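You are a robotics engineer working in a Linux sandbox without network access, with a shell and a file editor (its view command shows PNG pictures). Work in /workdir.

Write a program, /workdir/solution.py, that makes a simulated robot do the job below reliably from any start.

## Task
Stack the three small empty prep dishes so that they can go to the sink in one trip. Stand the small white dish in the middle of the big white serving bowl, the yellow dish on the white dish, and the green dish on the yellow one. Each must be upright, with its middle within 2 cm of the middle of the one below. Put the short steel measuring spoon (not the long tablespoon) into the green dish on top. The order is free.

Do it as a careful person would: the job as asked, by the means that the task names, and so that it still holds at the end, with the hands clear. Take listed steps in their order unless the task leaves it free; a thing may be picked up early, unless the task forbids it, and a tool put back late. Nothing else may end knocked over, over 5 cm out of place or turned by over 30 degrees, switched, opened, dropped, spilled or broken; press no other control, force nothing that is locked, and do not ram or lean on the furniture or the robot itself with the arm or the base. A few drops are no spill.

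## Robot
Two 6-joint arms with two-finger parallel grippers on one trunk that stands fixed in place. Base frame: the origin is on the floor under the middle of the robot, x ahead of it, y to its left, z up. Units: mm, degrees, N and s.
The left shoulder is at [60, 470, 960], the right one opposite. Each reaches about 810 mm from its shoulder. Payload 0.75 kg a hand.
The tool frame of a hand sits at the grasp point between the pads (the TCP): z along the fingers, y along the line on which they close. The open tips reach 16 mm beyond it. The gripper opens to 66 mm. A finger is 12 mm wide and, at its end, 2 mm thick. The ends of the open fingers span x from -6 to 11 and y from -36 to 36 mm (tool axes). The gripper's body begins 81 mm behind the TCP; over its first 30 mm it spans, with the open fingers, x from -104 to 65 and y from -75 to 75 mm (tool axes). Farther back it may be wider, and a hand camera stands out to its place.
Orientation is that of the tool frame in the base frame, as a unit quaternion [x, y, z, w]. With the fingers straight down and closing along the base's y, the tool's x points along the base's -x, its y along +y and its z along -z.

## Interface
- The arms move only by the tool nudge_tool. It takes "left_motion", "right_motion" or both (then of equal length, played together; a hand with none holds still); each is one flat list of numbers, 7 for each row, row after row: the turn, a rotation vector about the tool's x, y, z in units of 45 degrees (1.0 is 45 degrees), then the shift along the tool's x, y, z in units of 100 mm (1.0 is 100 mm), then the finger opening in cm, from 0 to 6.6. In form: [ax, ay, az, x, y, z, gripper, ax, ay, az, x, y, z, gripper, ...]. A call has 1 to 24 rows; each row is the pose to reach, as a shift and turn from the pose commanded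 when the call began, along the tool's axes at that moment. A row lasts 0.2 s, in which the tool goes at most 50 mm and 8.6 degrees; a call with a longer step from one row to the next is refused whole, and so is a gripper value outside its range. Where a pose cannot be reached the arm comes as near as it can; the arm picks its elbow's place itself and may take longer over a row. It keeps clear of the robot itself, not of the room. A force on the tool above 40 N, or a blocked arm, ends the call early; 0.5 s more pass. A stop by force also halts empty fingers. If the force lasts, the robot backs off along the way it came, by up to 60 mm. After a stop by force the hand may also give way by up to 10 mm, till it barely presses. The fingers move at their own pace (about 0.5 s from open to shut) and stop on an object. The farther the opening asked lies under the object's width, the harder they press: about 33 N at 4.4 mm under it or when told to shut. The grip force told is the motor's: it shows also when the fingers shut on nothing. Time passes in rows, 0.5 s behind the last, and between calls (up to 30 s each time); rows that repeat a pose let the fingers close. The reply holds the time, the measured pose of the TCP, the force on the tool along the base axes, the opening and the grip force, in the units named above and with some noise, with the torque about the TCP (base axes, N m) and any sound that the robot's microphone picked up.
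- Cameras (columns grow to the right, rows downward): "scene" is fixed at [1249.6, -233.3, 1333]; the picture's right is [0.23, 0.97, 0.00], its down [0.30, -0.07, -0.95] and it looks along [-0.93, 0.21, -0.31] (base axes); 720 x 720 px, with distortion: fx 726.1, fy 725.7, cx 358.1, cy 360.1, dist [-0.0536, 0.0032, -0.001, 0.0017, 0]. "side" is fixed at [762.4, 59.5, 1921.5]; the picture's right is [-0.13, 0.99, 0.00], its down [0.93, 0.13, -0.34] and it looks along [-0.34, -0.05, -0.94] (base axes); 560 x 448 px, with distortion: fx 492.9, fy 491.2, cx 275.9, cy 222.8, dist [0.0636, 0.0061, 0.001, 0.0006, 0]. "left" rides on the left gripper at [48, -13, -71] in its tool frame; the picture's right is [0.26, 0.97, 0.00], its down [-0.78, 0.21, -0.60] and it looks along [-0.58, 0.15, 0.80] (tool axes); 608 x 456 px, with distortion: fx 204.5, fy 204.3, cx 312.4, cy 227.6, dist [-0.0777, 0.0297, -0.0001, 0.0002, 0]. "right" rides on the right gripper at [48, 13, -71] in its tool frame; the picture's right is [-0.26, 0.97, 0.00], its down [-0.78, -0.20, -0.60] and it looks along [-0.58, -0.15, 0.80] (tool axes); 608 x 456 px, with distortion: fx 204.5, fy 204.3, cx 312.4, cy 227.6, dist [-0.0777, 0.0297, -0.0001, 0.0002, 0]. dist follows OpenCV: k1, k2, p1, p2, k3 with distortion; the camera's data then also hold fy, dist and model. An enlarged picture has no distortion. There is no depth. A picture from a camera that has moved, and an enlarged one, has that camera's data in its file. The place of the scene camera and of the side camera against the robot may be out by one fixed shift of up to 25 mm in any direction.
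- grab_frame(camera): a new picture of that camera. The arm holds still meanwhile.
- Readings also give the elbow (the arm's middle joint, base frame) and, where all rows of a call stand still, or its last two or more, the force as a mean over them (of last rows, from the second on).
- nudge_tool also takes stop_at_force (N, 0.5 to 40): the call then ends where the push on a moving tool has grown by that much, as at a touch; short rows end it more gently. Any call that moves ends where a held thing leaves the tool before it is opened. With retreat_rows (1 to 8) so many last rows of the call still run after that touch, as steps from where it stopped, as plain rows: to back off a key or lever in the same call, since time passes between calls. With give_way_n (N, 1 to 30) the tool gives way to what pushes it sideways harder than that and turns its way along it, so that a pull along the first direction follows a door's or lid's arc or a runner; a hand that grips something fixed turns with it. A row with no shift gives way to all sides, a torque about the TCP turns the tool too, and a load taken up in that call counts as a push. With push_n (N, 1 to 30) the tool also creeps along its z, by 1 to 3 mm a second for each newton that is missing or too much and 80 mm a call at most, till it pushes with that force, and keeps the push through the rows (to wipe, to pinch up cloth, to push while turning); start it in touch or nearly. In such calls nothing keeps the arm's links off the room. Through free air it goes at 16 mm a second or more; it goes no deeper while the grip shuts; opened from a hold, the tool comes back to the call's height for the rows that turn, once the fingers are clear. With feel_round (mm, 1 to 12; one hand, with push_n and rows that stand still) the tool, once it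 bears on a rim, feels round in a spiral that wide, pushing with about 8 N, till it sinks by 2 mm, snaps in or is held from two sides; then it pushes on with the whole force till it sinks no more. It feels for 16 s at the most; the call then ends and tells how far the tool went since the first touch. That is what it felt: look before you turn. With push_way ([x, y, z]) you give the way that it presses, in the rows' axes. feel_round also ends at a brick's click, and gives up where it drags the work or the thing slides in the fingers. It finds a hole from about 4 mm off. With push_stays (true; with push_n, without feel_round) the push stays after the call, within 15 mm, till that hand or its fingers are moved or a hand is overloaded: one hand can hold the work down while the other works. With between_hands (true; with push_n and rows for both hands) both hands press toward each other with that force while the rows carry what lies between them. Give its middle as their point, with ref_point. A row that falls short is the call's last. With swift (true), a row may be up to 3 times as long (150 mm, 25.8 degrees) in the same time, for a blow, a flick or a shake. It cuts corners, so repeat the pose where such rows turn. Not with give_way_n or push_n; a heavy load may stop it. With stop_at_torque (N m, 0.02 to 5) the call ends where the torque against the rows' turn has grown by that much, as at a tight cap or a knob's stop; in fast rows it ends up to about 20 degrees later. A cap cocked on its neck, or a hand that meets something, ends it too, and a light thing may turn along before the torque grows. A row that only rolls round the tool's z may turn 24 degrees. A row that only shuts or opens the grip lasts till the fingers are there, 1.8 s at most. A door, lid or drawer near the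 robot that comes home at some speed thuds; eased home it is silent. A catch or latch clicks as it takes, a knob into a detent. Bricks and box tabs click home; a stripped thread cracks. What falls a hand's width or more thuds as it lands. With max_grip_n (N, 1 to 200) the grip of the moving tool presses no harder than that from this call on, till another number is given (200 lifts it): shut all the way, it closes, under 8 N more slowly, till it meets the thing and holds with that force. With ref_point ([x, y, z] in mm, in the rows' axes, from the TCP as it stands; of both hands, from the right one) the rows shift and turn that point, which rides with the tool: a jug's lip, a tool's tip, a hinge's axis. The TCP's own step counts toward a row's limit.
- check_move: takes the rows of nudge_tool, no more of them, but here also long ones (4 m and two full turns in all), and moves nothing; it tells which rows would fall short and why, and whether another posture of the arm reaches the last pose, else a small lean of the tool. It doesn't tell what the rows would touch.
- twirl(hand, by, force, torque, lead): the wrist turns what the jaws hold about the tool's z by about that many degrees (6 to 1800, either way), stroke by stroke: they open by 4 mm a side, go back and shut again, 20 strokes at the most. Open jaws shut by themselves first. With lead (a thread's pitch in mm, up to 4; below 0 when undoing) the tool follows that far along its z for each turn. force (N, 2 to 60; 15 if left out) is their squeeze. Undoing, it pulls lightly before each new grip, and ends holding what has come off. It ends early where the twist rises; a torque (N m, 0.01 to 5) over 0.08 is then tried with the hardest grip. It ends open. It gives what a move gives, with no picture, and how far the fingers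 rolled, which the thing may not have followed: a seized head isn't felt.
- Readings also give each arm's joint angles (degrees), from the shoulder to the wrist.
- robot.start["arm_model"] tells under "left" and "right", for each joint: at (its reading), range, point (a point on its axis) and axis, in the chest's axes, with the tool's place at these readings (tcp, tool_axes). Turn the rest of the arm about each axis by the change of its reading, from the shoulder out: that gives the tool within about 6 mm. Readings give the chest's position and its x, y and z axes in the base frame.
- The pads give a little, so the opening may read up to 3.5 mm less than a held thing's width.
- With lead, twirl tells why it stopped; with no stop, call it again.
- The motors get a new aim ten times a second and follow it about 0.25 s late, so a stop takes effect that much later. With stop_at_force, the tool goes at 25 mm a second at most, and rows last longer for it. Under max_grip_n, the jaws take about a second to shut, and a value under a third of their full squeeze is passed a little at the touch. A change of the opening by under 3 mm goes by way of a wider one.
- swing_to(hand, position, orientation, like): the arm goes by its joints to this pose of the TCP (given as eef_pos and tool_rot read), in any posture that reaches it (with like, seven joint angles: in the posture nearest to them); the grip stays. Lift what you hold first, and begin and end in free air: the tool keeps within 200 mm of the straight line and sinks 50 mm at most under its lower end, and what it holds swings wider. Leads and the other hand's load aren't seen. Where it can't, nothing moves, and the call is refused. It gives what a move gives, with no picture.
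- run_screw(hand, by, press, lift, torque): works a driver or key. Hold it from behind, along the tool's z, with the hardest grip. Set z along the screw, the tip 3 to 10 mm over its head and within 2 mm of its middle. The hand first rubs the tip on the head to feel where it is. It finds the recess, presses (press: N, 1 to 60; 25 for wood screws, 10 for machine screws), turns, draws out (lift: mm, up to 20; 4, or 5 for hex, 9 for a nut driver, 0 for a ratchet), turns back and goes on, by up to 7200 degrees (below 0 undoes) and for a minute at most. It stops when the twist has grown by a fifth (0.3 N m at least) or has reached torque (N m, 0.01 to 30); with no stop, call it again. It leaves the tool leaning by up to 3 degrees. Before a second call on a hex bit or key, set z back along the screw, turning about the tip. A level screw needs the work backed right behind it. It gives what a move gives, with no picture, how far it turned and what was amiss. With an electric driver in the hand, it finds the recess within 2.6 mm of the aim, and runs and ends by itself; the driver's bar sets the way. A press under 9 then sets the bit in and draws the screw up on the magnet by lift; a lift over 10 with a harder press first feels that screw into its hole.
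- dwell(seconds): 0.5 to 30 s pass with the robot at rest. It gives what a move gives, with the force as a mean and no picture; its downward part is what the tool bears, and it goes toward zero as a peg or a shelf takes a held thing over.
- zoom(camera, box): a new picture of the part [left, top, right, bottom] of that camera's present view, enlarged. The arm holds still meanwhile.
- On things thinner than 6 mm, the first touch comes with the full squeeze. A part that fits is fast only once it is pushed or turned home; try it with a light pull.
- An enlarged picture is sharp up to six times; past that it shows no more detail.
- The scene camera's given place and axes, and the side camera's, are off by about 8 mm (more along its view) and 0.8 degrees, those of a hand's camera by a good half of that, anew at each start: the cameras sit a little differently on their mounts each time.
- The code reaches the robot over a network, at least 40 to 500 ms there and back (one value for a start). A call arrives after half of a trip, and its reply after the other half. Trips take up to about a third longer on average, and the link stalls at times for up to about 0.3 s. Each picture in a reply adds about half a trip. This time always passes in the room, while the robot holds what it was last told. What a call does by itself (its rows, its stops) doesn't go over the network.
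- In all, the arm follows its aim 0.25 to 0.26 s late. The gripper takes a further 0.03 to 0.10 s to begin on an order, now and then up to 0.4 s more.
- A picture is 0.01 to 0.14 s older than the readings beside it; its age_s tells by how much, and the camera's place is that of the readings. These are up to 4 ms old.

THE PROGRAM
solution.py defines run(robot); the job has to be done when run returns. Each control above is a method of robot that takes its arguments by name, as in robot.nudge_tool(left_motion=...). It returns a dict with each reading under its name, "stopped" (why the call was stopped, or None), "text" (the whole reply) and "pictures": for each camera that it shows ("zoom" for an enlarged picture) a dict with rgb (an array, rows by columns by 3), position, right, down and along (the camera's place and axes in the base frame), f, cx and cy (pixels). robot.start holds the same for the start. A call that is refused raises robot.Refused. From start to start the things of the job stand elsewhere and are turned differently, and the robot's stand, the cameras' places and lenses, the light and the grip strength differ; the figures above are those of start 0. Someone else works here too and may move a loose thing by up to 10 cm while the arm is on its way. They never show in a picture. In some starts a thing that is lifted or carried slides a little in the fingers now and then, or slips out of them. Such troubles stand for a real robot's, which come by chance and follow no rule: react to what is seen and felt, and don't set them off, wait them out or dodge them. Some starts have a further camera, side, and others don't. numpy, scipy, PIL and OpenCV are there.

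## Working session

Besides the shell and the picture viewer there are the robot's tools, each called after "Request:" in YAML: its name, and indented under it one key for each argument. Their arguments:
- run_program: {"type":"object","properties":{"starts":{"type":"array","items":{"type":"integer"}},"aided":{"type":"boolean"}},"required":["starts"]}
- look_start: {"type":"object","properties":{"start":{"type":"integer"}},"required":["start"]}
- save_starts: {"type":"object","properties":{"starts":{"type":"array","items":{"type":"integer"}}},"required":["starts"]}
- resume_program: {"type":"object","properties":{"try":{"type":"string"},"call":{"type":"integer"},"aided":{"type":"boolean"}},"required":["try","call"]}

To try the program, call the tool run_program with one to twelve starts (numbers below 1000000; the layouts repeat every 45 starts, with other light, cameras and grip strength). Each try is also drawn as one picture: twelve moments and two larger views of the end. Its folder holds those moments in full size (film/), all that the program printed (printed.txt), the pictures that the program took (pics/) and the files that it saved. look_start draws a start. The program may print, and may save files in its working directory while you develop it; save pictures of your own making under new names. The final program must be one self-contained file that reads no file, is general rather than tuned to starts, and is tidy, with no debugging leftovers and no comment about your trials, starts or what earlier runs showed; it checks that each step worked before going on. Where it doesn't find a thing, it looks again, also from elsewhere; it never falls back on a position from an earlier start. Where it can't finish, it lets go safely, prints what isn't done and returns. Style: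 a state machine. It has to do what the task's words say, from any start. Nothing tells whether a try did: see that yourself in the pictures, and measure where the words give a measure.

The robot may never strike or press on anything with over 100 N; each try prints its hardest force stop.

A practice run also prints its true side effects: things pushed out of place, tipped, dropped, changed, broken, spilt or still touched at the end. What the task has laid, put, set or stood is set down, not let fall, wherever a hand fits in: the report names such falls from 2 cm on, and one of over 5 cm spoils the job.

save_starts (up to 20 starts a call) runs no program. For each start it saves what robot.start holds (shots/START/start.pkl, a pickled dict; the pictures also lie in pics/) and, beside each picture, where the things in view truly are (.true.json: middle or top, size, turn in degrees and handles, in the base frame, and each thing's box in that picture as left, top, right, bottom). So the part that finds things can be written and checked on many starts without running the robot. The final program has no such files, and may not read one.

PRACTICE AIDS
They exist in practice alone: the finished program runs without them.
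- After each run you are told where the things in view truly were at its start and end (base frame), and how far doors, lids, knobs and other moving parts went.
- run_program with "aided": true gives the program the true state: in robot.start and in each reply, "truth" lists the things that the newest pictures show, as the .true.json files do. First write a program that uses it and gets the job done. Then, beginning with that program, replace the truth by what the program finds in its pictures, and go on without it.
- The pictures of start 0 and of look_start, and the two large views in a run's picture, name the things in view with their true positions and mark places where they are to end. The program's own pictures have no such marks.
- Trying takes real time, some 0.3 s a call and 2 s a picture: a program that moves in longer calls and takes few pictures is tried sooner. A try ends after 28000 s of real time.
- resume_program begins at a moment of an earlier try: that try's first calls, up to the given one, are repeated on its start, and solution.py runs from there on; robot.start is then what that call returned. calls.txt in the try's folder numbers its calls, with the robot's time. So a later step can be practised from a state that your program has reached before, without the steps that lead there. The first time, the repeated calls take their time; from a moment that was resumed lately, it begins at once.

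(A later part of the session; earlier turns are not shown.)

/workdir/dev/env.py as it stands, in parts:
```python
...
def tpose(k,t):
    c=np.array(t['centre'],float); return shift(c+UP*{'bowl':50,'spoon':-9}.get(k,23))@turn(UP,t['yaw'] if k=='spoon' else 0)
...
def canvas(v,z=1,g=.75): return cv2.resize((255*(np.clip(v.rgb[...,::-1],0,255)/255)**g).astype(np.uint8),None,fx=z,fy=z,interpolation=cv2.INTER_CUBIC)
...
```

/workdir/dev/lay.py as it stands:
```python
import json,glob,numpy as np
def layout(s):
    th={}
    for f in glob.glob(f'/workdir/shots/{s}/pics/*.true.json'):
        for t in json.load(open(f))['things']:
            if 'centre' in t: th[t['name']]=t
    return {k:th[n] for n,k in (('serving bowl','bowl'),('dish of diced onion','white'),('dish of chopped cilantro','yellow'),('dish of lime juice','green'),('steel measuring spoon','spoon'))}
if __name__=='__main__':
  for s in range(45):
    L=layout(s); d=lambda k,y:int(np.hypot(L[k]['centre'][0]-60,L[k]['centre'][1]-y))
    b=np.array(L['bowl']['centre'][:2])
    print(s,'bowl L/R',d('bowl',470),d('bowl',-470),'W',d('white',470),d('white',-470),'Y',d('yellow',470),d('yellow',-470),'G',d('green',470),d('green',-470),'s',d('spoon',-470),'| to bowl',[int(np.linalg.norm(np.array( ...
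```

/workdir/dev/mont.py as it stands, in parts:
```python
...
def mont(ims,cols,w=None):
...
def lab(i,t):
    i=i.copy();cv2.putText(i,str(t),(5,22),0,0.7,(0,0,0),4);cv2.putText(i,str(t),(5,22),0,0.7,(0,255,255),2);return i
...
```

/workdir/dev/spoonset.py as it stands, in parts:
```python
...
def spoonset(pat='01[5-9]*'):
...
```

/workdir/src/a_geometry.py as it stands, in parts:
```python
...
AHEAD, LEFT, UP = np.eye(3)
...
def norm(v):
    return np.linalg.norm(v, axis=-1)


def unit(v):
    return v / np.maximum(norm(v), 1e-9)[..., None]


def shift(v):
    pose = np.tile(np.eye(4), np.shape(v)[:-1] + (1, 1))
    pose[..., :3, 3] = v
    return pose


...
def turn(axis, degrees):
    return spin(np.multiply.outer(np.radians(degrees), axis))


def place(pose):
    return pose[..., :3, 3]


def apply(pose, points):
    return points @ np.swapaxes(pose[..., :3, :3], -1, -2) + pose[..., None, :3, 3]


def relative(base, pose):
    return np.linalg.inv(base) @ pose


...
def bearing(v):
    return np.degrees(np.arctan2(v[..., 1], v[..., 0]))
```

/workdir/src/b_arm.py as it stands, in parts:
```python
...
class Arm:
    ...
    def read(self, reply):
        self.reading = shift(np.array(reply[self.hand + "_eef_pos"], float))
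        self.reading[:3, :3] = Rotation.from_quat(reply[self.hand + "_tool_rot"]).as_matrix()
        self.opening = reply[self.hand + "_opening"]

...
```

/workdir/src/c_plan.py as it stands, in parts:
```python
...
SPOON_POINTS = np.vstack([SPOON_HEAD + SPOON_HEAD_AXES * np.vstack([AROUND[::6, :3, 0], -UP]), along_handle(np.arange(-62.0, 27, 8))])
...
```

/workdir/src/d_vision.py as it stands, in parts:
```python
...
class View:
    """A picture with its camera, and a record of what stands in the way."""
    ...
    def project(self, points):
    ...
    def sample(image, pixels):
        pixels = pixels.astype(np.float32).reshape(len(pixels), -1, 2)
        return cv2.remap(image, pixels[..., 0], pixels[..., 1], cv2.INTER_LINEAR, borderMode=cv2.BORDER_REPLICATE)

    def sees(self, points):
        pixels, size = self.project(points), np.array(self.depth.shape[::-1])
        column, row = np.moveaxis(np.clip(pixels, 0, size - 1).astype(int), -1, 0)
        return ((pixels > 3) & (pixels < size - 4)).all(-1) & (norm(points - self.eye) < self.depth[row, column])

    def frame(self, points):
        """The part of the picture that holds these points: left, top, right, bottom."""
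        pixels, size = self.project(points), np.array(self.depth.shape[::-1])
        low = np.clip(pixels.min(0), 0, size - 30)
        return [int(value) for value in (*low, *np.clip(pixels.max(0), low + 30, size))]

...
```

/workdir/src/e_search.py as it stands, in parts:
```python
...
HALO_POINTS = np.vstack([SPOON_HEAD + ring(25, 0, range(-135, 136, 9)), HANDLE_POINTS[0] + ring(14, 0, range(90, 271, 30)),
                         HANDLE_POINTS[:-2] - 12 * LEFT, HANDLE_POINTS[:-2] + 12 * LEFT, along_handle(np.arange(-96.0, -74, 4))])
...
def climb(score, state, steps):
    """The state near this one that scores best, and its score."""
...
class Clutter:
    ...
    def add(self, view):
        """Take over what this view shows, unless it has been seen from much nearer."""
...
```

```bash
cd /workdir && cat dev/env.py dev/spoonset.py dev/hook.py dev/build.sh dev/o.sh dev/sub.py; ls dev runs shots | head -150
```

```text
import sys,time,pickle,json,glob,os;sys.path.insert(0,'/workdir/dev')
from lay import layout
from mont import mont,lab
for f in sorted(glob.glob('/workdir/src/[a-e]_*.py')): exec(compile(open(f).read(),f,'exec'))
np.set_printoptions(suppress=True,precision=1,linewidth=220)
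def tpose(k,t):
    c=np.array(t['centre'],float); return shift(c+UP*{'bowl':50,'spoon':-9}.get(k,23))@turn(UP,t['yaw'] if k=='spoon' else 0)
def poses(s): return {k:tpose(k,t) for k,t in layout(s).items()}
def start(s): return pickle.load(open(f'/workdir/shots/{s}/start.pkl','rb'))
def rpose(r,h):
    p=shift(np.array(r[h+'_eef_pos'],float)); p[:3,:3]=Rotation.from_quat(r[h+'_tool_rot']).as_matrix(); return p
def canvas(v,z=1,g=.75): return cv2.resize((255*(np.clip(v.rgb[...,::-1],0,255)/255)**g).astype(np.uint8),None,fx=z,fy=z,interpolation=cv2.INTER_CUBIC)
def dots(im,v,pose,edges,z=1):
    if len(edges)==0: return im
    a,o,c=edge_offsets(v,pose,edges,2)
    for u,oo,cc in zip(v.project(apply(pose,edges[:,:3])),o,c): cv2.circle(im,tuple(np.round((u+.5)*z-.5).astype(int)),1+(z>2),(255,0,0) if abs(oo)<1 and cc>.4 else (0,0,255),-1)
    return im
def show(im,v,name,pose,z=1):
    e=outline(name,place(relative(pose,v.camera))); return dots(im,v,pose,e[v.sees(apply(pose,e[:,:3]))],z)
def runlog(run):
    d=glob.glob(f'/workdir/runs/{run}*')[0]; L,M=pickle.load(open(d+'/log.pkl','rb'))
    fs=iter(sorted((f for f in glob.glob(d+'/pics/*.png') if '/000_' not in f),key=lambda f:int(os.path.basename(f).split('_')[0])))
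    for e in L:
        e['dir']=d
        if e['call'] in('grab_frame','zoom'): e['file']=next(fs)
    return L,M
def picture(e):
    f=e['file']; p=json.load(open(f[:-3]+'json')); p['rgb']=cv2.imread(f)[...,::-1]; return p
def logview(e):
    p=picture(e); h=e['kw']['camera']; L=e
    if h not in HANDS: return View(p)
    cam=View(p).camera; return p,h
def rect(v,c,half=90,step=.5,z=8):
    g=np.stack(np.broadcast_arrays(*np.ogrid[c[0]-half:c[0]+half:step,c[1]-half:c[1]+half:step],910.+z),-1); return v.sample(v.rgb,v.project(g))
def oldview(e,skew=(0,0,0),dz=0,L=None):
    """view of a log entry of the old runs, with a given misreading"""
    p=picture(e); h=e['kw']['camera']
    if h not in HANDS: v=View(p); v.counter=counter_colour(v); return v
    r=[x for x in L[:e['n']] if h+'_eef_pos' in x['r']][-1]['r']; T=rpose(r,h)
    m=next((x['mounts'][h] for x in L[e['n']:] if h in x['mounts']),np.eye(4))
    A=moved(T,np.r_[0,0,dz,np.radians(skew)])
    v=View(p,A@m@np.linalg.inv(T)); v.cover_fingers(A,r[h+'_opening']); v.tool=A
    v.counter=next((x['tints'][h] for x in L[e['n']:] if h in x['tints']),v.counter); return v
def lview(L,n,after=False):
    """view of log entry n, with the calibration of that time (or after it)"""
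    e=L[n-1]; p=picture(e); h=e['kw']['camera']
    if h not in HANDS: v=View(p); v.counter=counter_colour(v); return v
    r=[x for x in L[:n] if h+'_eef_pos' in x['r']][-1]['r']; T=rpose(r,h)
    m=next((x['mounts'][h] for x in L[n:] if h in x['mounts']),np.eye(4))
    A=moved(T,(L[min(n,len(L)-1)] if after else e)['mis'][h])
    v=View(p,A@m@np.linalg.inv(T)); v.cover_fingers(A,r[h+'_opening']); v.tool=A; v.opening=r[h+'_opening']
    v.counter=next((x['tints'][h] for x in L[n:] if h in x['tints']),v.counter); return v
def showspoon(im,v,P,z=1,col=(255,0,0)):
    pts=np.vstack([SPOON_HEAD+SPOON_HEAD_AXES*AROUND[::4,:3,0],along_handle(np.arange(-62.,27,6))])
    for u in v.project(apply(P,pts)): cv2.circle(im,tuple(np.round((u+.5)*z-.5).astype(int)),1,col,-1)
    return im
# close views of the spoon from the logs: (tag, view, guess, kind, truth)
exec(open('/workdir/dev/env.py').read())
def spoonset(pat='01[5-9]*'):
    out=[]
    for d in sorted(glob.glob('/workdir/runs/'+pat)):
        run=os.path.basename(d); L,M=runlog(run); k=collections.Counter()
        for e in L:
            if 'file' not in e or e['name']!='spoon' or e['kw']['camera'] not in HANDS or 'spoon' not in e['T'] or e['state'] in('INSPECT','RECOVER'): continue
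            kind='held' if e['holding'] else 'hover' if e['state']=='APPROACH' else 'zoom' if e['call']=='zoom' else 'far'
            k[kind]+=1
            if k[kind]>4: continue
            v=lview(L,e['n']); t=e['T']['spoon']
            g=v.tool@np.linalg.inv(e['grip']) if kind=='held' else e['things'].get('spoon')
            out.append((run[:3]+'_'+run[9:]+':%d'%e['n'],v,g,kind,t))
    return out
import collections


# ======== dev hook
import pickle, time, traceback
NAMES={'serving bowl':'bowl','dish of diced onion':'white','dish of chopped cilantro':'yellow','dish of lime juice':'green','steel measuring spoon':'spoon'}
np.set_printoptions(suppress=True,precision=1,linewidth=220)
class Spy:
    def __init__(s,robot):
        s.r=robot; s.start=robot.start; s.Refused=robot.Refused; s.log=[]; s.T={}; s.n=0; s.job=None; s.state=''; s.out=open('out.txt','w'); s.upd(robot.start); s.t=0
    def upd(s,r):
        for t in r.get('truth',[]):
            if t['name'] in NAMES and 'centre' in t: s.T[NAMES[t['name']]]=t
    def tp(s,k):
        t=s.T[k]; return shift(np.array(t['centre'],float)+UP*{'bowl':50,'spoon':-9}.get(k,23))@turn(UP,t['yaw'] if k=='spoon' else 0)
    def say(s,*a): print(s.n,*a,file=s.out,flush=True)
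    def __getattr__(s,name):
        def f(**kw):
            r=getattr(s.r,name)(**kw); s.n+=1; s.upd(r); j=s.job; s.t=r.get('time_s',s.t)
            s.log.append(dict(n=s.n,call=name,kw=kw,state=s.state,name=j.name,hand=j.arm.hand,holding=j.holding,grip=j.grip,things=dict(j.things),mounts={k:v.pose for k,v in j.mounts.items()},tints=dict(j.tints),mis={h:a.misreading.copy() for h,a in j.arms.items()},berth=j.berth,T=dict(s.T),r={k:v for k,v in r.items() if k not in('pictures','truth')}))
            if r.get('stopped') or 'thud' in r['text']: s.say('  TEXT',(r.get('stopped') or '')[:90],r.get(j.arm.hand+'_eef_pos'),r.get(j.arm.hand+'_contact_force'),[l for l in r['text'].split('\n') if 'ound' in l or 'thud' in l])
            return r
        return f
def run(robot):
    spy=Spy(robot); job=spy.job=Job(spy); moves=[]
    def wrap_state(st):
        f=getattr(job,st.name.lower())
        def g():
            spy.state=st.name; nx=f(); k=job.name; a=job.arm; x=''
            if k in spy.T: x='%s tilt %s'%(spy.T[k]['centre'],spy.T[k]['tilt'])
            if st is State.PLAN and job.grip is not None and nx is not State.FINISH: x+=' tilt %.0f tip %s stop %s'%(180-lean(job.grip),apply(job.grip,FINGERTIP[None])[0],None if job.stopover is None else place(job.stopover))
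            spy.say('t%.0f'%spy.t,st.name,k,a.hand,'->',nx and nx.name,'open',a.opening,x); return nx
        setattr(job,st.name.lower(),g)
    for st in State: wrap_state(st)
    def wrap_see(nm):
        f=getattr(job,nm)
        def g(view,name,*a,**k):
            r=f(view,name,*a,**k)
            spy.say('   ',nm,name,'MISS' if not r else 'q%.2f s%.2f err %s tilt %s'%(r.quality,r.score,place(r.pose)-place(spy.tp(name)) if name in spy.T else place(r.pose),np.degrees(r.pose[:2,2]) if name!='spoon' else (round(bearing(r.pose[:3,0])),round(np.degrees(np.arctan2(*r.pose[2,1:3]))),spy.T.get('spoon',{}).get('yaw'),spy.T.get('spoon',{}).get('tilt'))),'' if not(r and view.arm) else view.arm.misreading[2:5]*[1,57.3,57.3]); return r
        setattr(job,nm,g)
    wrap_see('find'); wrap_see('measure'); wrap_see('refind')
    ms=job.measure_support
    def g2(view,mm):
        k=SUPPORT[job.name]; b=place(job.things[k]); r=ms(view,mm); n=job.name
        spy.say('    support',k,r,'change',place(job.things[k])-b,'rel',(place(job.things[k])-place(spy.tp(k)))-(place(job.things[n])-place(spy.tp(n))) if k in spy.T and n in spy.T else ''); return r
    job.measure_support=g2
    fs=job.feel_and_see
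    def g(view):
        r=fs(view); k=job.name; spy.say('    held',r,'open',job.arm.opening,'tip',apply(job.grip,FINGERTIP[None])[0],'tilt %.0f'%(180-lean(job.grip)),'err',place(job.things[k])-place(spy.tp(k)) if k in spy.T else '',np.degrees(job.things[k][:2,2]),spy.T.get(k,{}).get('tilt')); return r
    job.feel_and_see=g
    for a in job.arms.values():
        def mk(a,f):
            def g(path,touching=False):
                p0=a.pose; f(path,touching); moves.append(dict(n=spy.n,h=a.hand,state=spy.state,touch=touching,p0=p0,want=pose_for(a.hand,path[-1])[0],pose=a.pose,cmd=a.command,model=a.model.copy(),path=np.array(path)))
            return g
        a.follow=mk(a,a.follow)
    try: MAIN(job,spy)
    except Exception: print(traceback.format_exc()[-900:])
    pickle.dump((spy.log,moves),open('log.pkl','wb'))

def MAIN(job,spy): job.run()
cd /workdir; cat src/[a-f]_*.py > solution.py
if [ "$1" = dev ]; then cat dev/hook.py >> solution.py; [ -n "$2" ] && cat dev/$2.py >> solution.py; fi
python -c "import solution"
cut -c1-185 /workdir/runs/$1/out.txt | sed 's/stopped in row/row/; s/tilt \[ *-*0\. *-*0\.\]//; s/the force on the tool passed its limit at 40 N (the readings/FORCE/; s/measure/m/; s/  */ /g' | sed -n "${2:-1,400}p"
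def sub(f,*pairs):
    f='/workdir/'+f; s=open(f).read()
    for a,b in zip(pairs[::2],pairs[1::2]):
        assert a in s,(f,a); s=s.replace(a,b)
    open(f,'w').write(s)
def between(f,a,b,new):
    f='/workdir/'+f; s=open(f).read(); i=s.index(a); j=s.index(b,i+1) if b else len(s)
    open(f,'w').write(s[:i]+new+s[j:])
dev:
arm0.py
build.sh
env.py
exp1.py
exp2.py
exp3.py
exp_collect.py
exp_margin.py
exp_spoon.py
exp_truthspoon.py
hook.py
kin.py
lay.py
mont.py
o.sh
rsp2.py
slips.py
sp.py
sp2.py
spdata.py
spoonset.py
sub.py
t1.py
tab.py
tnear.py
tplan.py
tsp.py
tsp2.py
tspoon.py
vis.py
vsp2.py

runs:
004_start0
005_start0
006_start0
007_start0
008_start1
009_start1
010_start0
010_start14
010_start5
011_start0
011_start10
011_start22
011_start32
011_start6
011_start7
012_start46
012_start47
012_start48
012_start49
012_start52
012_start53
012_start54
012_start56
012_start57
012_start58
012_start61
012_start62
013_start112
013_start90
013_start91
013_start97
014_start24
014_start34
014_start36
014_start8
015_start100
015_start108
015_start112
015_start91
015_start96
015_start97
016_start100
016_start108
016_start112
016_start116
016_start122
016_start97
017_start122
017_start135
017_start136
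017_start137
017_start138
017_start139
017_start140
017_start141
017_start146
017_start154
017_start158
017_start166

shots:
0
1
10
11
12
13
14
15
16
17
18
19
2
20
21
22
23
24
25
26
27
28
29
3
30
31
32
33
34
35
36
37
38
39
4
40
41
42
43
44
45
46
47
48
49
5
50
51
52
53
54
55
56
57
58
```

```bash
cd /workdir && export OMP_NUM_THREADS=1 && cat dev/mont.py && cat > /tmp/ds.py <<'E'
exec(open('/workdir/dev/spoonset.py').read())
S=spoonset()
print(len(S),collections.Counter(s[3] for s in S))
pickle.dump([(t,v.__dict__,g,k,tr) for t,v,g,k,tr in S],open('/tmp/spoonset.pkl','wb'))
ims=[];seen=set()
for t,v,g,k,tr in S:
    if k!='hover' or t.split(':')[0] in seen: continue
    if sum(1 for s in S if s[0].split(':')[0]==t.split(':')[0] and s[3]=='hover' and int(s[0].split(':')[1])<int(t.split(':')[1]))!=1: continue
    seen.add(t.split(':')[0])
    P=tpose('spoon',tr); l,tp,r,b=v.frame(apply(P,np.vstack([HALO_POINTS[:-5],SPOON_POINTS])))
    c=np.array([(l+r)//2,(tp+b)//2]); h=max(r-l,b-tp)//2+4
    im=canvas(v); im=cv2.copyMakeBorder(im,200,200,200,200,0)[c[1]+200-h:c[1]+200+h,c[0]+200-h:c[0]+200+h]
    ims.append(lab(cv2.resize(im,(400,400),interpolation=cv2.INTER_CUBIC),t))
print(len(ims))
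cv2.imwrite('/tmp/a.png',np.vstack([np.hstack(ims[i:i+4]) for i in range(0,16,4)]))
E
python /tmp/ds.py; df -h /tmp | tail -1; free -g | head -2
```

```text
import sys,cv2,numpy as np,os
def mont(ims,cols,w=None):
    ims=[i for i in ims if i is not None]
    h0=max(i.shape[0] for i in ims);w0=max(i.shape[1] for i in ims)
    rows=(len(ims)+cols-1)//cols
    M=np.zeros((rows*h0,cols*w0,3),np.uint8)
    for k,i in enumerate(ims):
        M[k//cols*h0:k//cols*h0+i.shape[0],k%cols*w0:k%cols*w0+i.shape[1]]=i
    if w: M=cv2.resize(M,None,fx=w/M.shape[1],fy=w/M.shape[1],interpolation=cv2.INTER_AREA)
    return M
def lab(i,t):
    i=i.copy();cv2.putText(i,str(t),(5,22),0,0.7,(0,0,0),4);cv2.putText(i,str(t),(5,22),0,0.7,(0,255,255),2);return i
def scat(x,y,c=None,t='',W=300,H=220,xl=None,yl=None):
    x=np.asarray(x,float);y=np.asarray(y,float); im=np.full((H,W,3),255,np.uint8)
    xl=xl or (x.min(),x.max()); yl=yl or (y.min(),y.max())
    f=lambda a,b:(int(30+(a-xl[0])/(xl[1]-xl[0]+1e-9)*(W-40)),int(H-18-(b-yl[0])/(yl[1]-yl[0]+1e-9)*(H-36)))
    if yl[0]<0<yl[1]: cv2.line(im,f(xl[0],0),f(xl[1],0),(200,200,200))
    for i,(a,b) in enumerate(zip(x,y)): cv2.circle(im,f(a,b),2,(0,0,0) if c is None or c[i]==0 else (0,0,255) if c[i]>0 else (255,0,0),-1)
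    for s,p in(('%.3g'%xl[0],(25,H-3)),('%.3g'%xl[1],(W-40,H-3)),('%.3g'%yl[0],(0,H-18)),('%.3g'%yl[1],(0,22)),(t,(50,11))): cv2.putText(im,s,p,0,.38,(0,0,0))
    cv2.rectangle(im,(0,0),(W-1,H-1),(150,150,150)); return im
231 Counter({'held': 78, 'hover': 58, 'far': 48, 'zoom': 47})
21
/dev/vda        252G  4.1G   78G   6% /
               total        used        free      shared  buff/cache   available
Mem:               3           0           2           0           1           3
```

View /tmp/a.png

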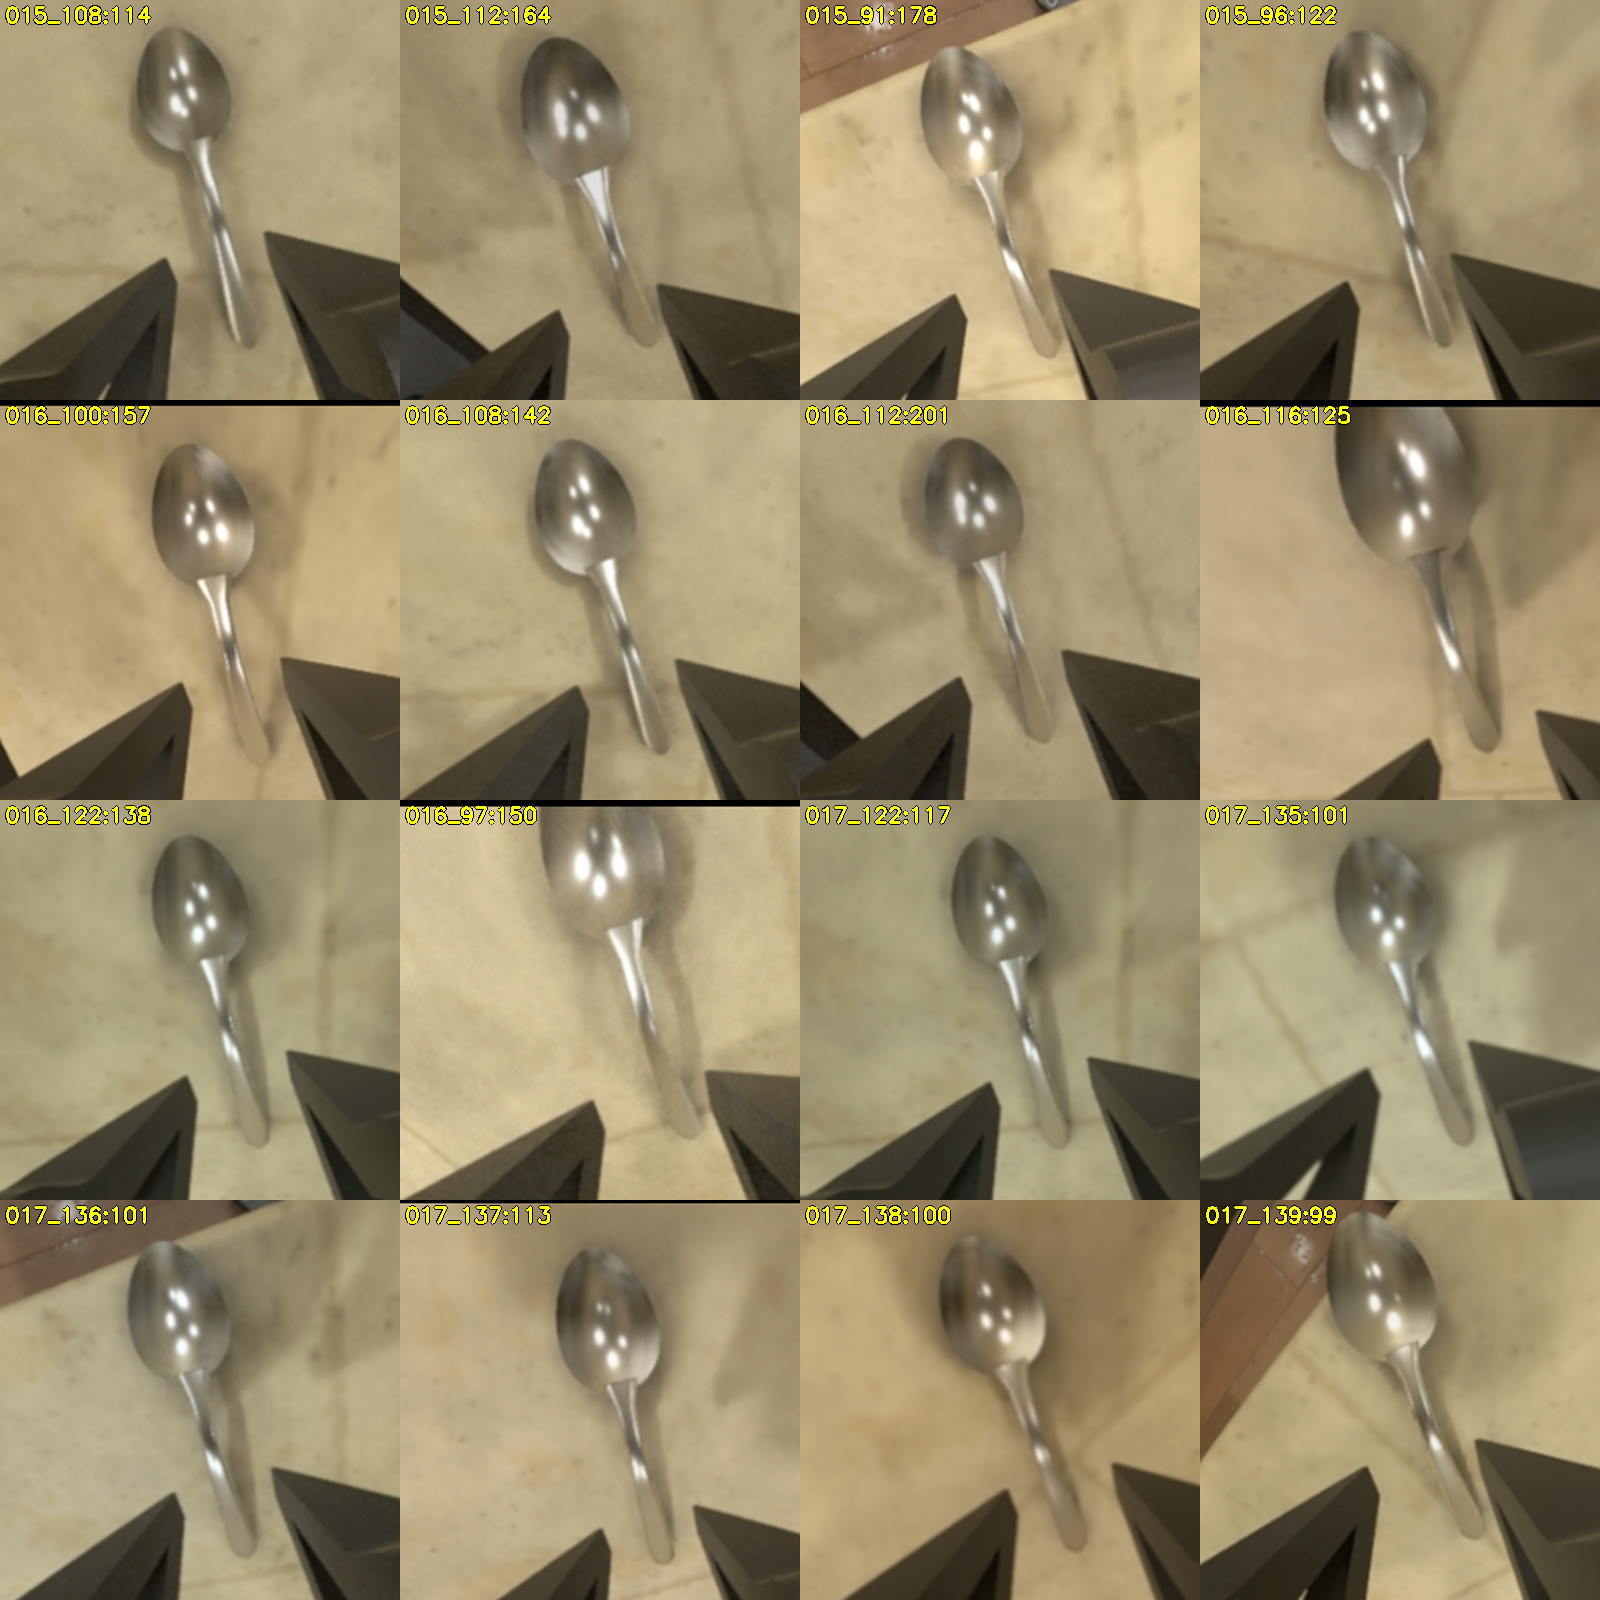

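```bash
cd /workdir && export OMP_NUM_THREADS=1 && cat > dev/sedge.py <<'E'
exec(open('/workdir/dev/env.py').read())
import collections
def load(kinds):
    out=[]
    for t,d,g,k,tr in pickle.load(open('/tmp/spoonset.pkl','rb')):
        if k in kinds:
            v=View.__new__(View); v.__dict__=d; out.append((t,v,g,k,tr))
    return out
def crop(im,v,P,z=1,size=400):
    l,tp,r,b=v.frame(apply(P,np.vstack([HALO_POINTS[:-5],SPOON_POINTS])))
    c=np.array([(l+r)//2,(tp+b)//2])*z; h=(max(r-l,b-tp)//2+4)*z; B=400*z
    return cv2.resize(cv2.copyMakeBorder(im,B,B,B,B,0)[c[1]+B-h:c[1]+B+h,c[0]+B-h:c[0]+B+h],(size,size),interpolation=cv2.INTER_AREA)
def curve(p):
    cx,a,b,k,z0,sl=p[:6]; w=p[6:13]; h=p[13:20]; X=np.array([-62,-58,-48,-25,0,15,27.])
    t=np.radians(np.arange(-160,161,8.))
    head=np.stack([cx+a*np.cos(t),b*np.sin(t)*(1-k*np.cos(t)),z0+sl*np.cos(t)],1)
    x=np.r_[-61.5,-60.5,-59,np.arange(-56,28,3.)]
    side=np.stack([x,np.interp(x,X,w),np.interp(x,X,h)],1)
    return np.vstack([side*[1,-1,1],head,side[::-1]])
def samples(v,poses,C,d=1.0):
    """log contrast across the outline at each point, for many poses"""
    T=unit(np.gradient(C,axis=0)); N=np.cross(T,UP)
    px=v.project(apply(poses,C)); al=unit(v.project(apply(poses,C+.2*T))-px); ac=al[...,::-1]*[1,-1]
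    if not hasattr(v,'lg'): v.lg=np.log(v.rgb+8)
    f=lambda q:v.sample(v.lg,q)
    return f(px+d*ac)-f(px-d*ac), f(px+d*al)-f(px-d*al)
P0=np.array([45,18,15,.08,9,0, 1.5,4,5.5,4,2.7,2.8,5, 1.5,2,4.5,11,17.5,16,10.5])
def sc(v,poses,C):
    g,h=samples(v,poses,C); s=v.sees(apply(poses,C))
    g=norm(g); h=norm(h)
    return (np.tanh(np.maximum(g-h,0)/.12)*s).sum(1)/np.maximum(s.sum(1),.7*len(C))
def about(G,st):
    return shift(st[...,:3])@G@shift([15,0,0])@turn(UP,st[...,3])@turn(AHEAD,st[...,4])@turn(LEFT,st[...,5])@shift([-15,0,0])
E
cat > /tmp/t.py <<'E'
exec(open('/workdir/dev/sedge.py').read())
from scipy.optimize import minimize
S=load(['hover']); p=P0.copy(); C=curve(p); fits=[]
for t,v,g,k,tr in S:
    G=tpose('spoon',tr); G=G if g is None else g
    st=np.mgrid[-15:16:1.5,-15:16:1.5,-8:9:2].reshape(3,-1).T; st=np.c_[st[:,:2],0*st[:,0],st[:,2],0*st[:,:2]]
    t0=time.time(); s=sc(v,about(G,st),C); b=st[s.argmax()]
    f=lambda x:sc(v,about(G,np.c_[x,0*x[:,:2]]),C)
    x,q=climb(f,b[:4],np.array([1,1,2,1.])); x,q=climb(f,x,np.array([1,1,2,1.])); P=about(G,np.r_[x,0,0]); fits.append(P)
    print(t,'q%.2f'%q,'med%.2f'%np.median(s),x,'err',place(relative(tpose('spoon',tr),P)),round((bearing(P[:3,0])-tr['yaw']+180)%360-180),tr['tilt'],'%.1fs'%(time.time()-t0))
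pickle.dump(fits,open('/tmp/fits.pkl','wb'))
ims=[]
for (t,v,g,k,tr),P in list(zip(S,fits))[1::4][:12]:
    im=canvas(v,3)
    for u in v.project(apply(P,C)): cv2.circle(im,tuple(np.round((u+.5)*3-.5).astype(int)),1,(255,0,0),-1)
    ims.append(lab(crop(im,v,P,3,480),t))
cv2.imwrite('/tmp/a.png',mont(ims,4))
E
python /tmp/t.py
```

```text
015_108:112 q0.86 med0.34 [7.2 5.1 3.7 1.2] err [-0.1  2.8  3.7] 1 0 0.2s
015_108:114 q0.84 med0.32 [ 2.1 -0.7  3.7 -0.5] err [0.8 3.5 3.7] 0 0 0.2s
015_112:162 q0.73 med0.26 [-1.   2.8 -3.9 -2.7] err [ 4.2  8.7 -3.9] -1 0 0.2s
015_112:164 q0.71 med0.25 [ 1.  -2.8 -4.1  3.1] err [ 3.6  7.5 -4.1] 0 0 0.2s
015_91:176 q0.78 med0.30 [-1.2  0.8  3.1 -0.2] err [0.1 6.2 3.1] 1 0 0.2s
015_91:178 q0.75 med0.26 [-0.1 -0.1  1.  -0.8] err [-1.   7.2  1. ] 0 0 0.2s
015_91:185 q0.77 med0.30 [-2.5  0.4 -0.2 -0.6] err [ 0.9  7.1 -0.2] 1 0 0.2s
015_91:187 q0.73 med0.27 [-0.2  1.   2.  -1. ] err [-1.4  6.6  2. ] 0 0 0.2s
015_96:120 q0.80 med0.34 [ 3.8  2.  -0.3  0.5] err [ 4.2  6.9 -0.3] 2 0 0.2s
015_96:122 q0.77 med0.32 [-1.  -0.5  1.6  1.9] err [3.8 5.5 1.6] 3 0 0.2s
016_100:155 q0.79 med0.29 [1.5 4.2 7.3 0. ] err [-3.4 -0.8  7.3] -3 0 0.2s
016_100:157 q0.64 med0.25 [-1.3  0.1 -4.  -2.9] err [-0.  1. -4.] -2 0 0.2s
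016_108:140 q0.80 med0.31 [ 6.6  4.5  2.2 -1. ] err [-0.2  3.1  2.2] 0 0 0.2s
016_108:142 q0.85 med0.31 [-0.8 -1.2  2.8  0.6] err [0.5 3.  2.8] 0 0 0.2s
016_112:199 q0.75 med0.28 [-0.3  1.2 -6.  -0.9] err [ 3.1  9.  -6. ] -1 0 0.2s
016_112:201 q0.72 med0.25 [ 1.8 -4.  -4.6  1.9] err [ 2.1  6.6 -4.6] 0 0 0.2s
016_116:123 q0.75 med0.32 [ 3.3  0.5 -3.6 -3. ] err [ 0.1  1.1 -3.6] -4 0 0.2s
016_116:125 q0.62 med0.26 [-4.4 -4.9 -0.2 -1.6] err [ 4.4  1.4 -0.2] -2 0 0.2s
016_116:140 q0.65 med0.31 [-12.8   9.    2.8  -8. ] err [ 11.6 -10.    2.8] -9 0 0.2s
016_116:142 q0.74 med0.26 [-0.6 -3.  -3.3 -4. ] err [-0.2  1.6 -3.3] -5 0 0.2s
016_122:136 q0.76 med0.32 [ 1.1 -3.3 -2.9 -2.9] err [ 0.2 -0.5 -2.9] -2 0 0.2s
016_122:138 q0.73 med0.29 [ 0.9 -1.7 -0.8 -3. ] err [ 0.3 -0.9 -0.8] -2 0 0.2s
016_97:148 q0.71 med0.29 [ -0.4 -12.1   5.7  -1.2] err [ 8.4 -4.7  5.7] 1 0 0.2s
016_97:150 q0.66 med0.23 [ -2.3 -11.4   2.8   1.6] err [ 8.  -3.4  2.8] 1 0 0.2s
017_122:115 q0.77 med0.33 [ 2.2 -2.6 -2.1 -2.6] err [-0.  -0.8 -2.1] -2 0 0.2s
017_122:117 q0.76 med0.29 [ 0.9 -2.6 -0.7 -2.6] err [-0.  -0.4 -0.7] -2 0 0.2s
017_122:134 q0.78 med0.33 [ 1.9 -2.3 -1.3 -3.1] err [-1.2 -1.1 -1.3] -1 0 0.2s
017_122:136 q0.75 med0.29 [ 1.8 -2.6 -1.  -2.3] err [-0.2 -0.4 -1. ] -2 0 0.2s
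017_135:99 q0.82 med0.33 [ 4.3 -4.8 -1.5 -0.7] err [ 1.8  1.3 -1.5] 2 0 0.2s
017_135:101 q0.73 med0.29 [ 4.3 -2.5 -0.4 -0.4] err [ 1.6  1.2 -0.4] 3 0 0.2s
017_136:99 q0.79 med0.32 [-1.2 -1.   4.2  1.8] err [0.6 5.6 4.2] 1 0 0.2s
017_136:101 q0.77 med0.28 [-3.9 -2.2  6.5 -0.5] err [0.1 6.  6.5] 1 0 0.2s
017_136:158 q0.56 med0.31 [-3.  -3.   3.4 -3.8] err [  23.6 -412.6 -124.6] -115 23 0.2s
017_136:160 q0.58 med0.27 [-2.7 -9.8  2.6 -4.4] err [  26.8 -406.6 -125.4] -115 23 0.2s
017_137:111 q0.79 med0.27 [-1.   6.   0.  -0.9] err [-4.4  1.1  0. ] -7 0 0.2s
017_137:113 q0.82 med0.26 [-2.2 -0.5  0.2 -3.7] err [-1.8  0.7  0.2] -7 0 0.2s
017_138:98 q0.79 med0.29 [4.8 2.2 0.7 0.1] err [ 0.3 -1.1  0.7] -1 0 0.2s
017_138:100 q0.78 med0.26 [-1.1 -1.   2.   3.3] err [-0.2 -1.3  2. ] 0 0 0.2s
017_138:118 q0.81 med0.29 [4.  1.6 0.8 1. ] err [-0.1 -1.2  0.8] -2 0 0.2s
017_138:120 q0.81 med0.26 [-1.6 -1.   0.2  2.9] err [ 0.3 -1.3  0.2] -2 0 0.2s
017_139:97 q0.77 med0.30 [ 2.   0.5 -0.2  4.8] err [ 6.7 -2.2 -0.2] 2 0 0.2s
017_139:99 q0.71 med0.26 [3.9 0.8 4.2 4.7] err [ 5.  -3.1  4.2] 2 0 0.2s
017_139:106 q0.83 med0.30 [1.1 0.4 1.7 5.1] err [ 6.7 -2.5  1.7] 2 0 0.2s
017_139:108 q0.74 med0.26 [2.9 0.  3.7 5.2] err [ 4.8 -2.8  3.7] 2 0 0.2s
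017_140:151 q0.70 med0.31 [ 4.8 -2.1  5.6 -1.8] err [-0.7  0.8  5.6] -3 0 0.2s
017_140:153 q0.69 med0.27 [ 3.  -2.5 -2.9  0. ] err [ 0.4  0.4 -2.9] -3 0 0.2s
017_141:201 q0.80 med0.32 [ 4.2 -3.9 -1.6 -0.1] err [-0.1  2.4 -1.6] 2 0 0.2s
017_141:203 q0.82 med0.29 [-0.4 -0.1 -1.4  2.8] err [-0.2  1.8 -1.4] 2 0 0.2s
017_146:128 q0.74 med0.35 [ 3.8 -0.7 -1.6 -2.2] err [-1.   0.1 -1.6] 0 0 0.2s
017_146:130 q0.76 med0.29 [ 2.7 -2.6  1.7  0.8] err [-0.6 -0.6  1.7] 1 0 0.2s
017_146:153 q0.76 med0.33 [ 1.5  5.8  3.8 -4.6] err [-1.2  3.5  1.8] 1 173 0.2s
017_146:155 q0.72 med0.31 [ 3.  -0.3 -2.3 -4. ] err [-3.8  0.8 -4.3] -2 173 0.2s
017_154:314 q0.74 med0.31 [11.6 -3.   2.3 -1.2] err [ 8.7 -2.8  2.3] -4 0 0.2s
017_154:316 q0.76 med0.28 [3.2 1.  1.4 0.6] err [ 1.6 -1.5  1.4] -2 0 0.2s
017_158:124 q0.89 med0.35 [ 1.5  1.4  0.6 -1.3] err [-0.9 -2.7  0.6] 4 0 0.2s
017_158:126 q0.81 med0.31 [-0.1  1.9  0.8 -1. ] err [-1.1 -2.6  0.8] 4 0 0.2s
017_158:166 q0.35 med0.17 [-7.4 -4.9 -4.  -7.2] err [-12.6  -9.6  -6. ] -5 90 0.2s
017_158:168 q0.33 med0.17 [ 2.2 -4.2  2.9 -7.9] err [-0.1 -1.5  0.9] -4 90 0.2s
```

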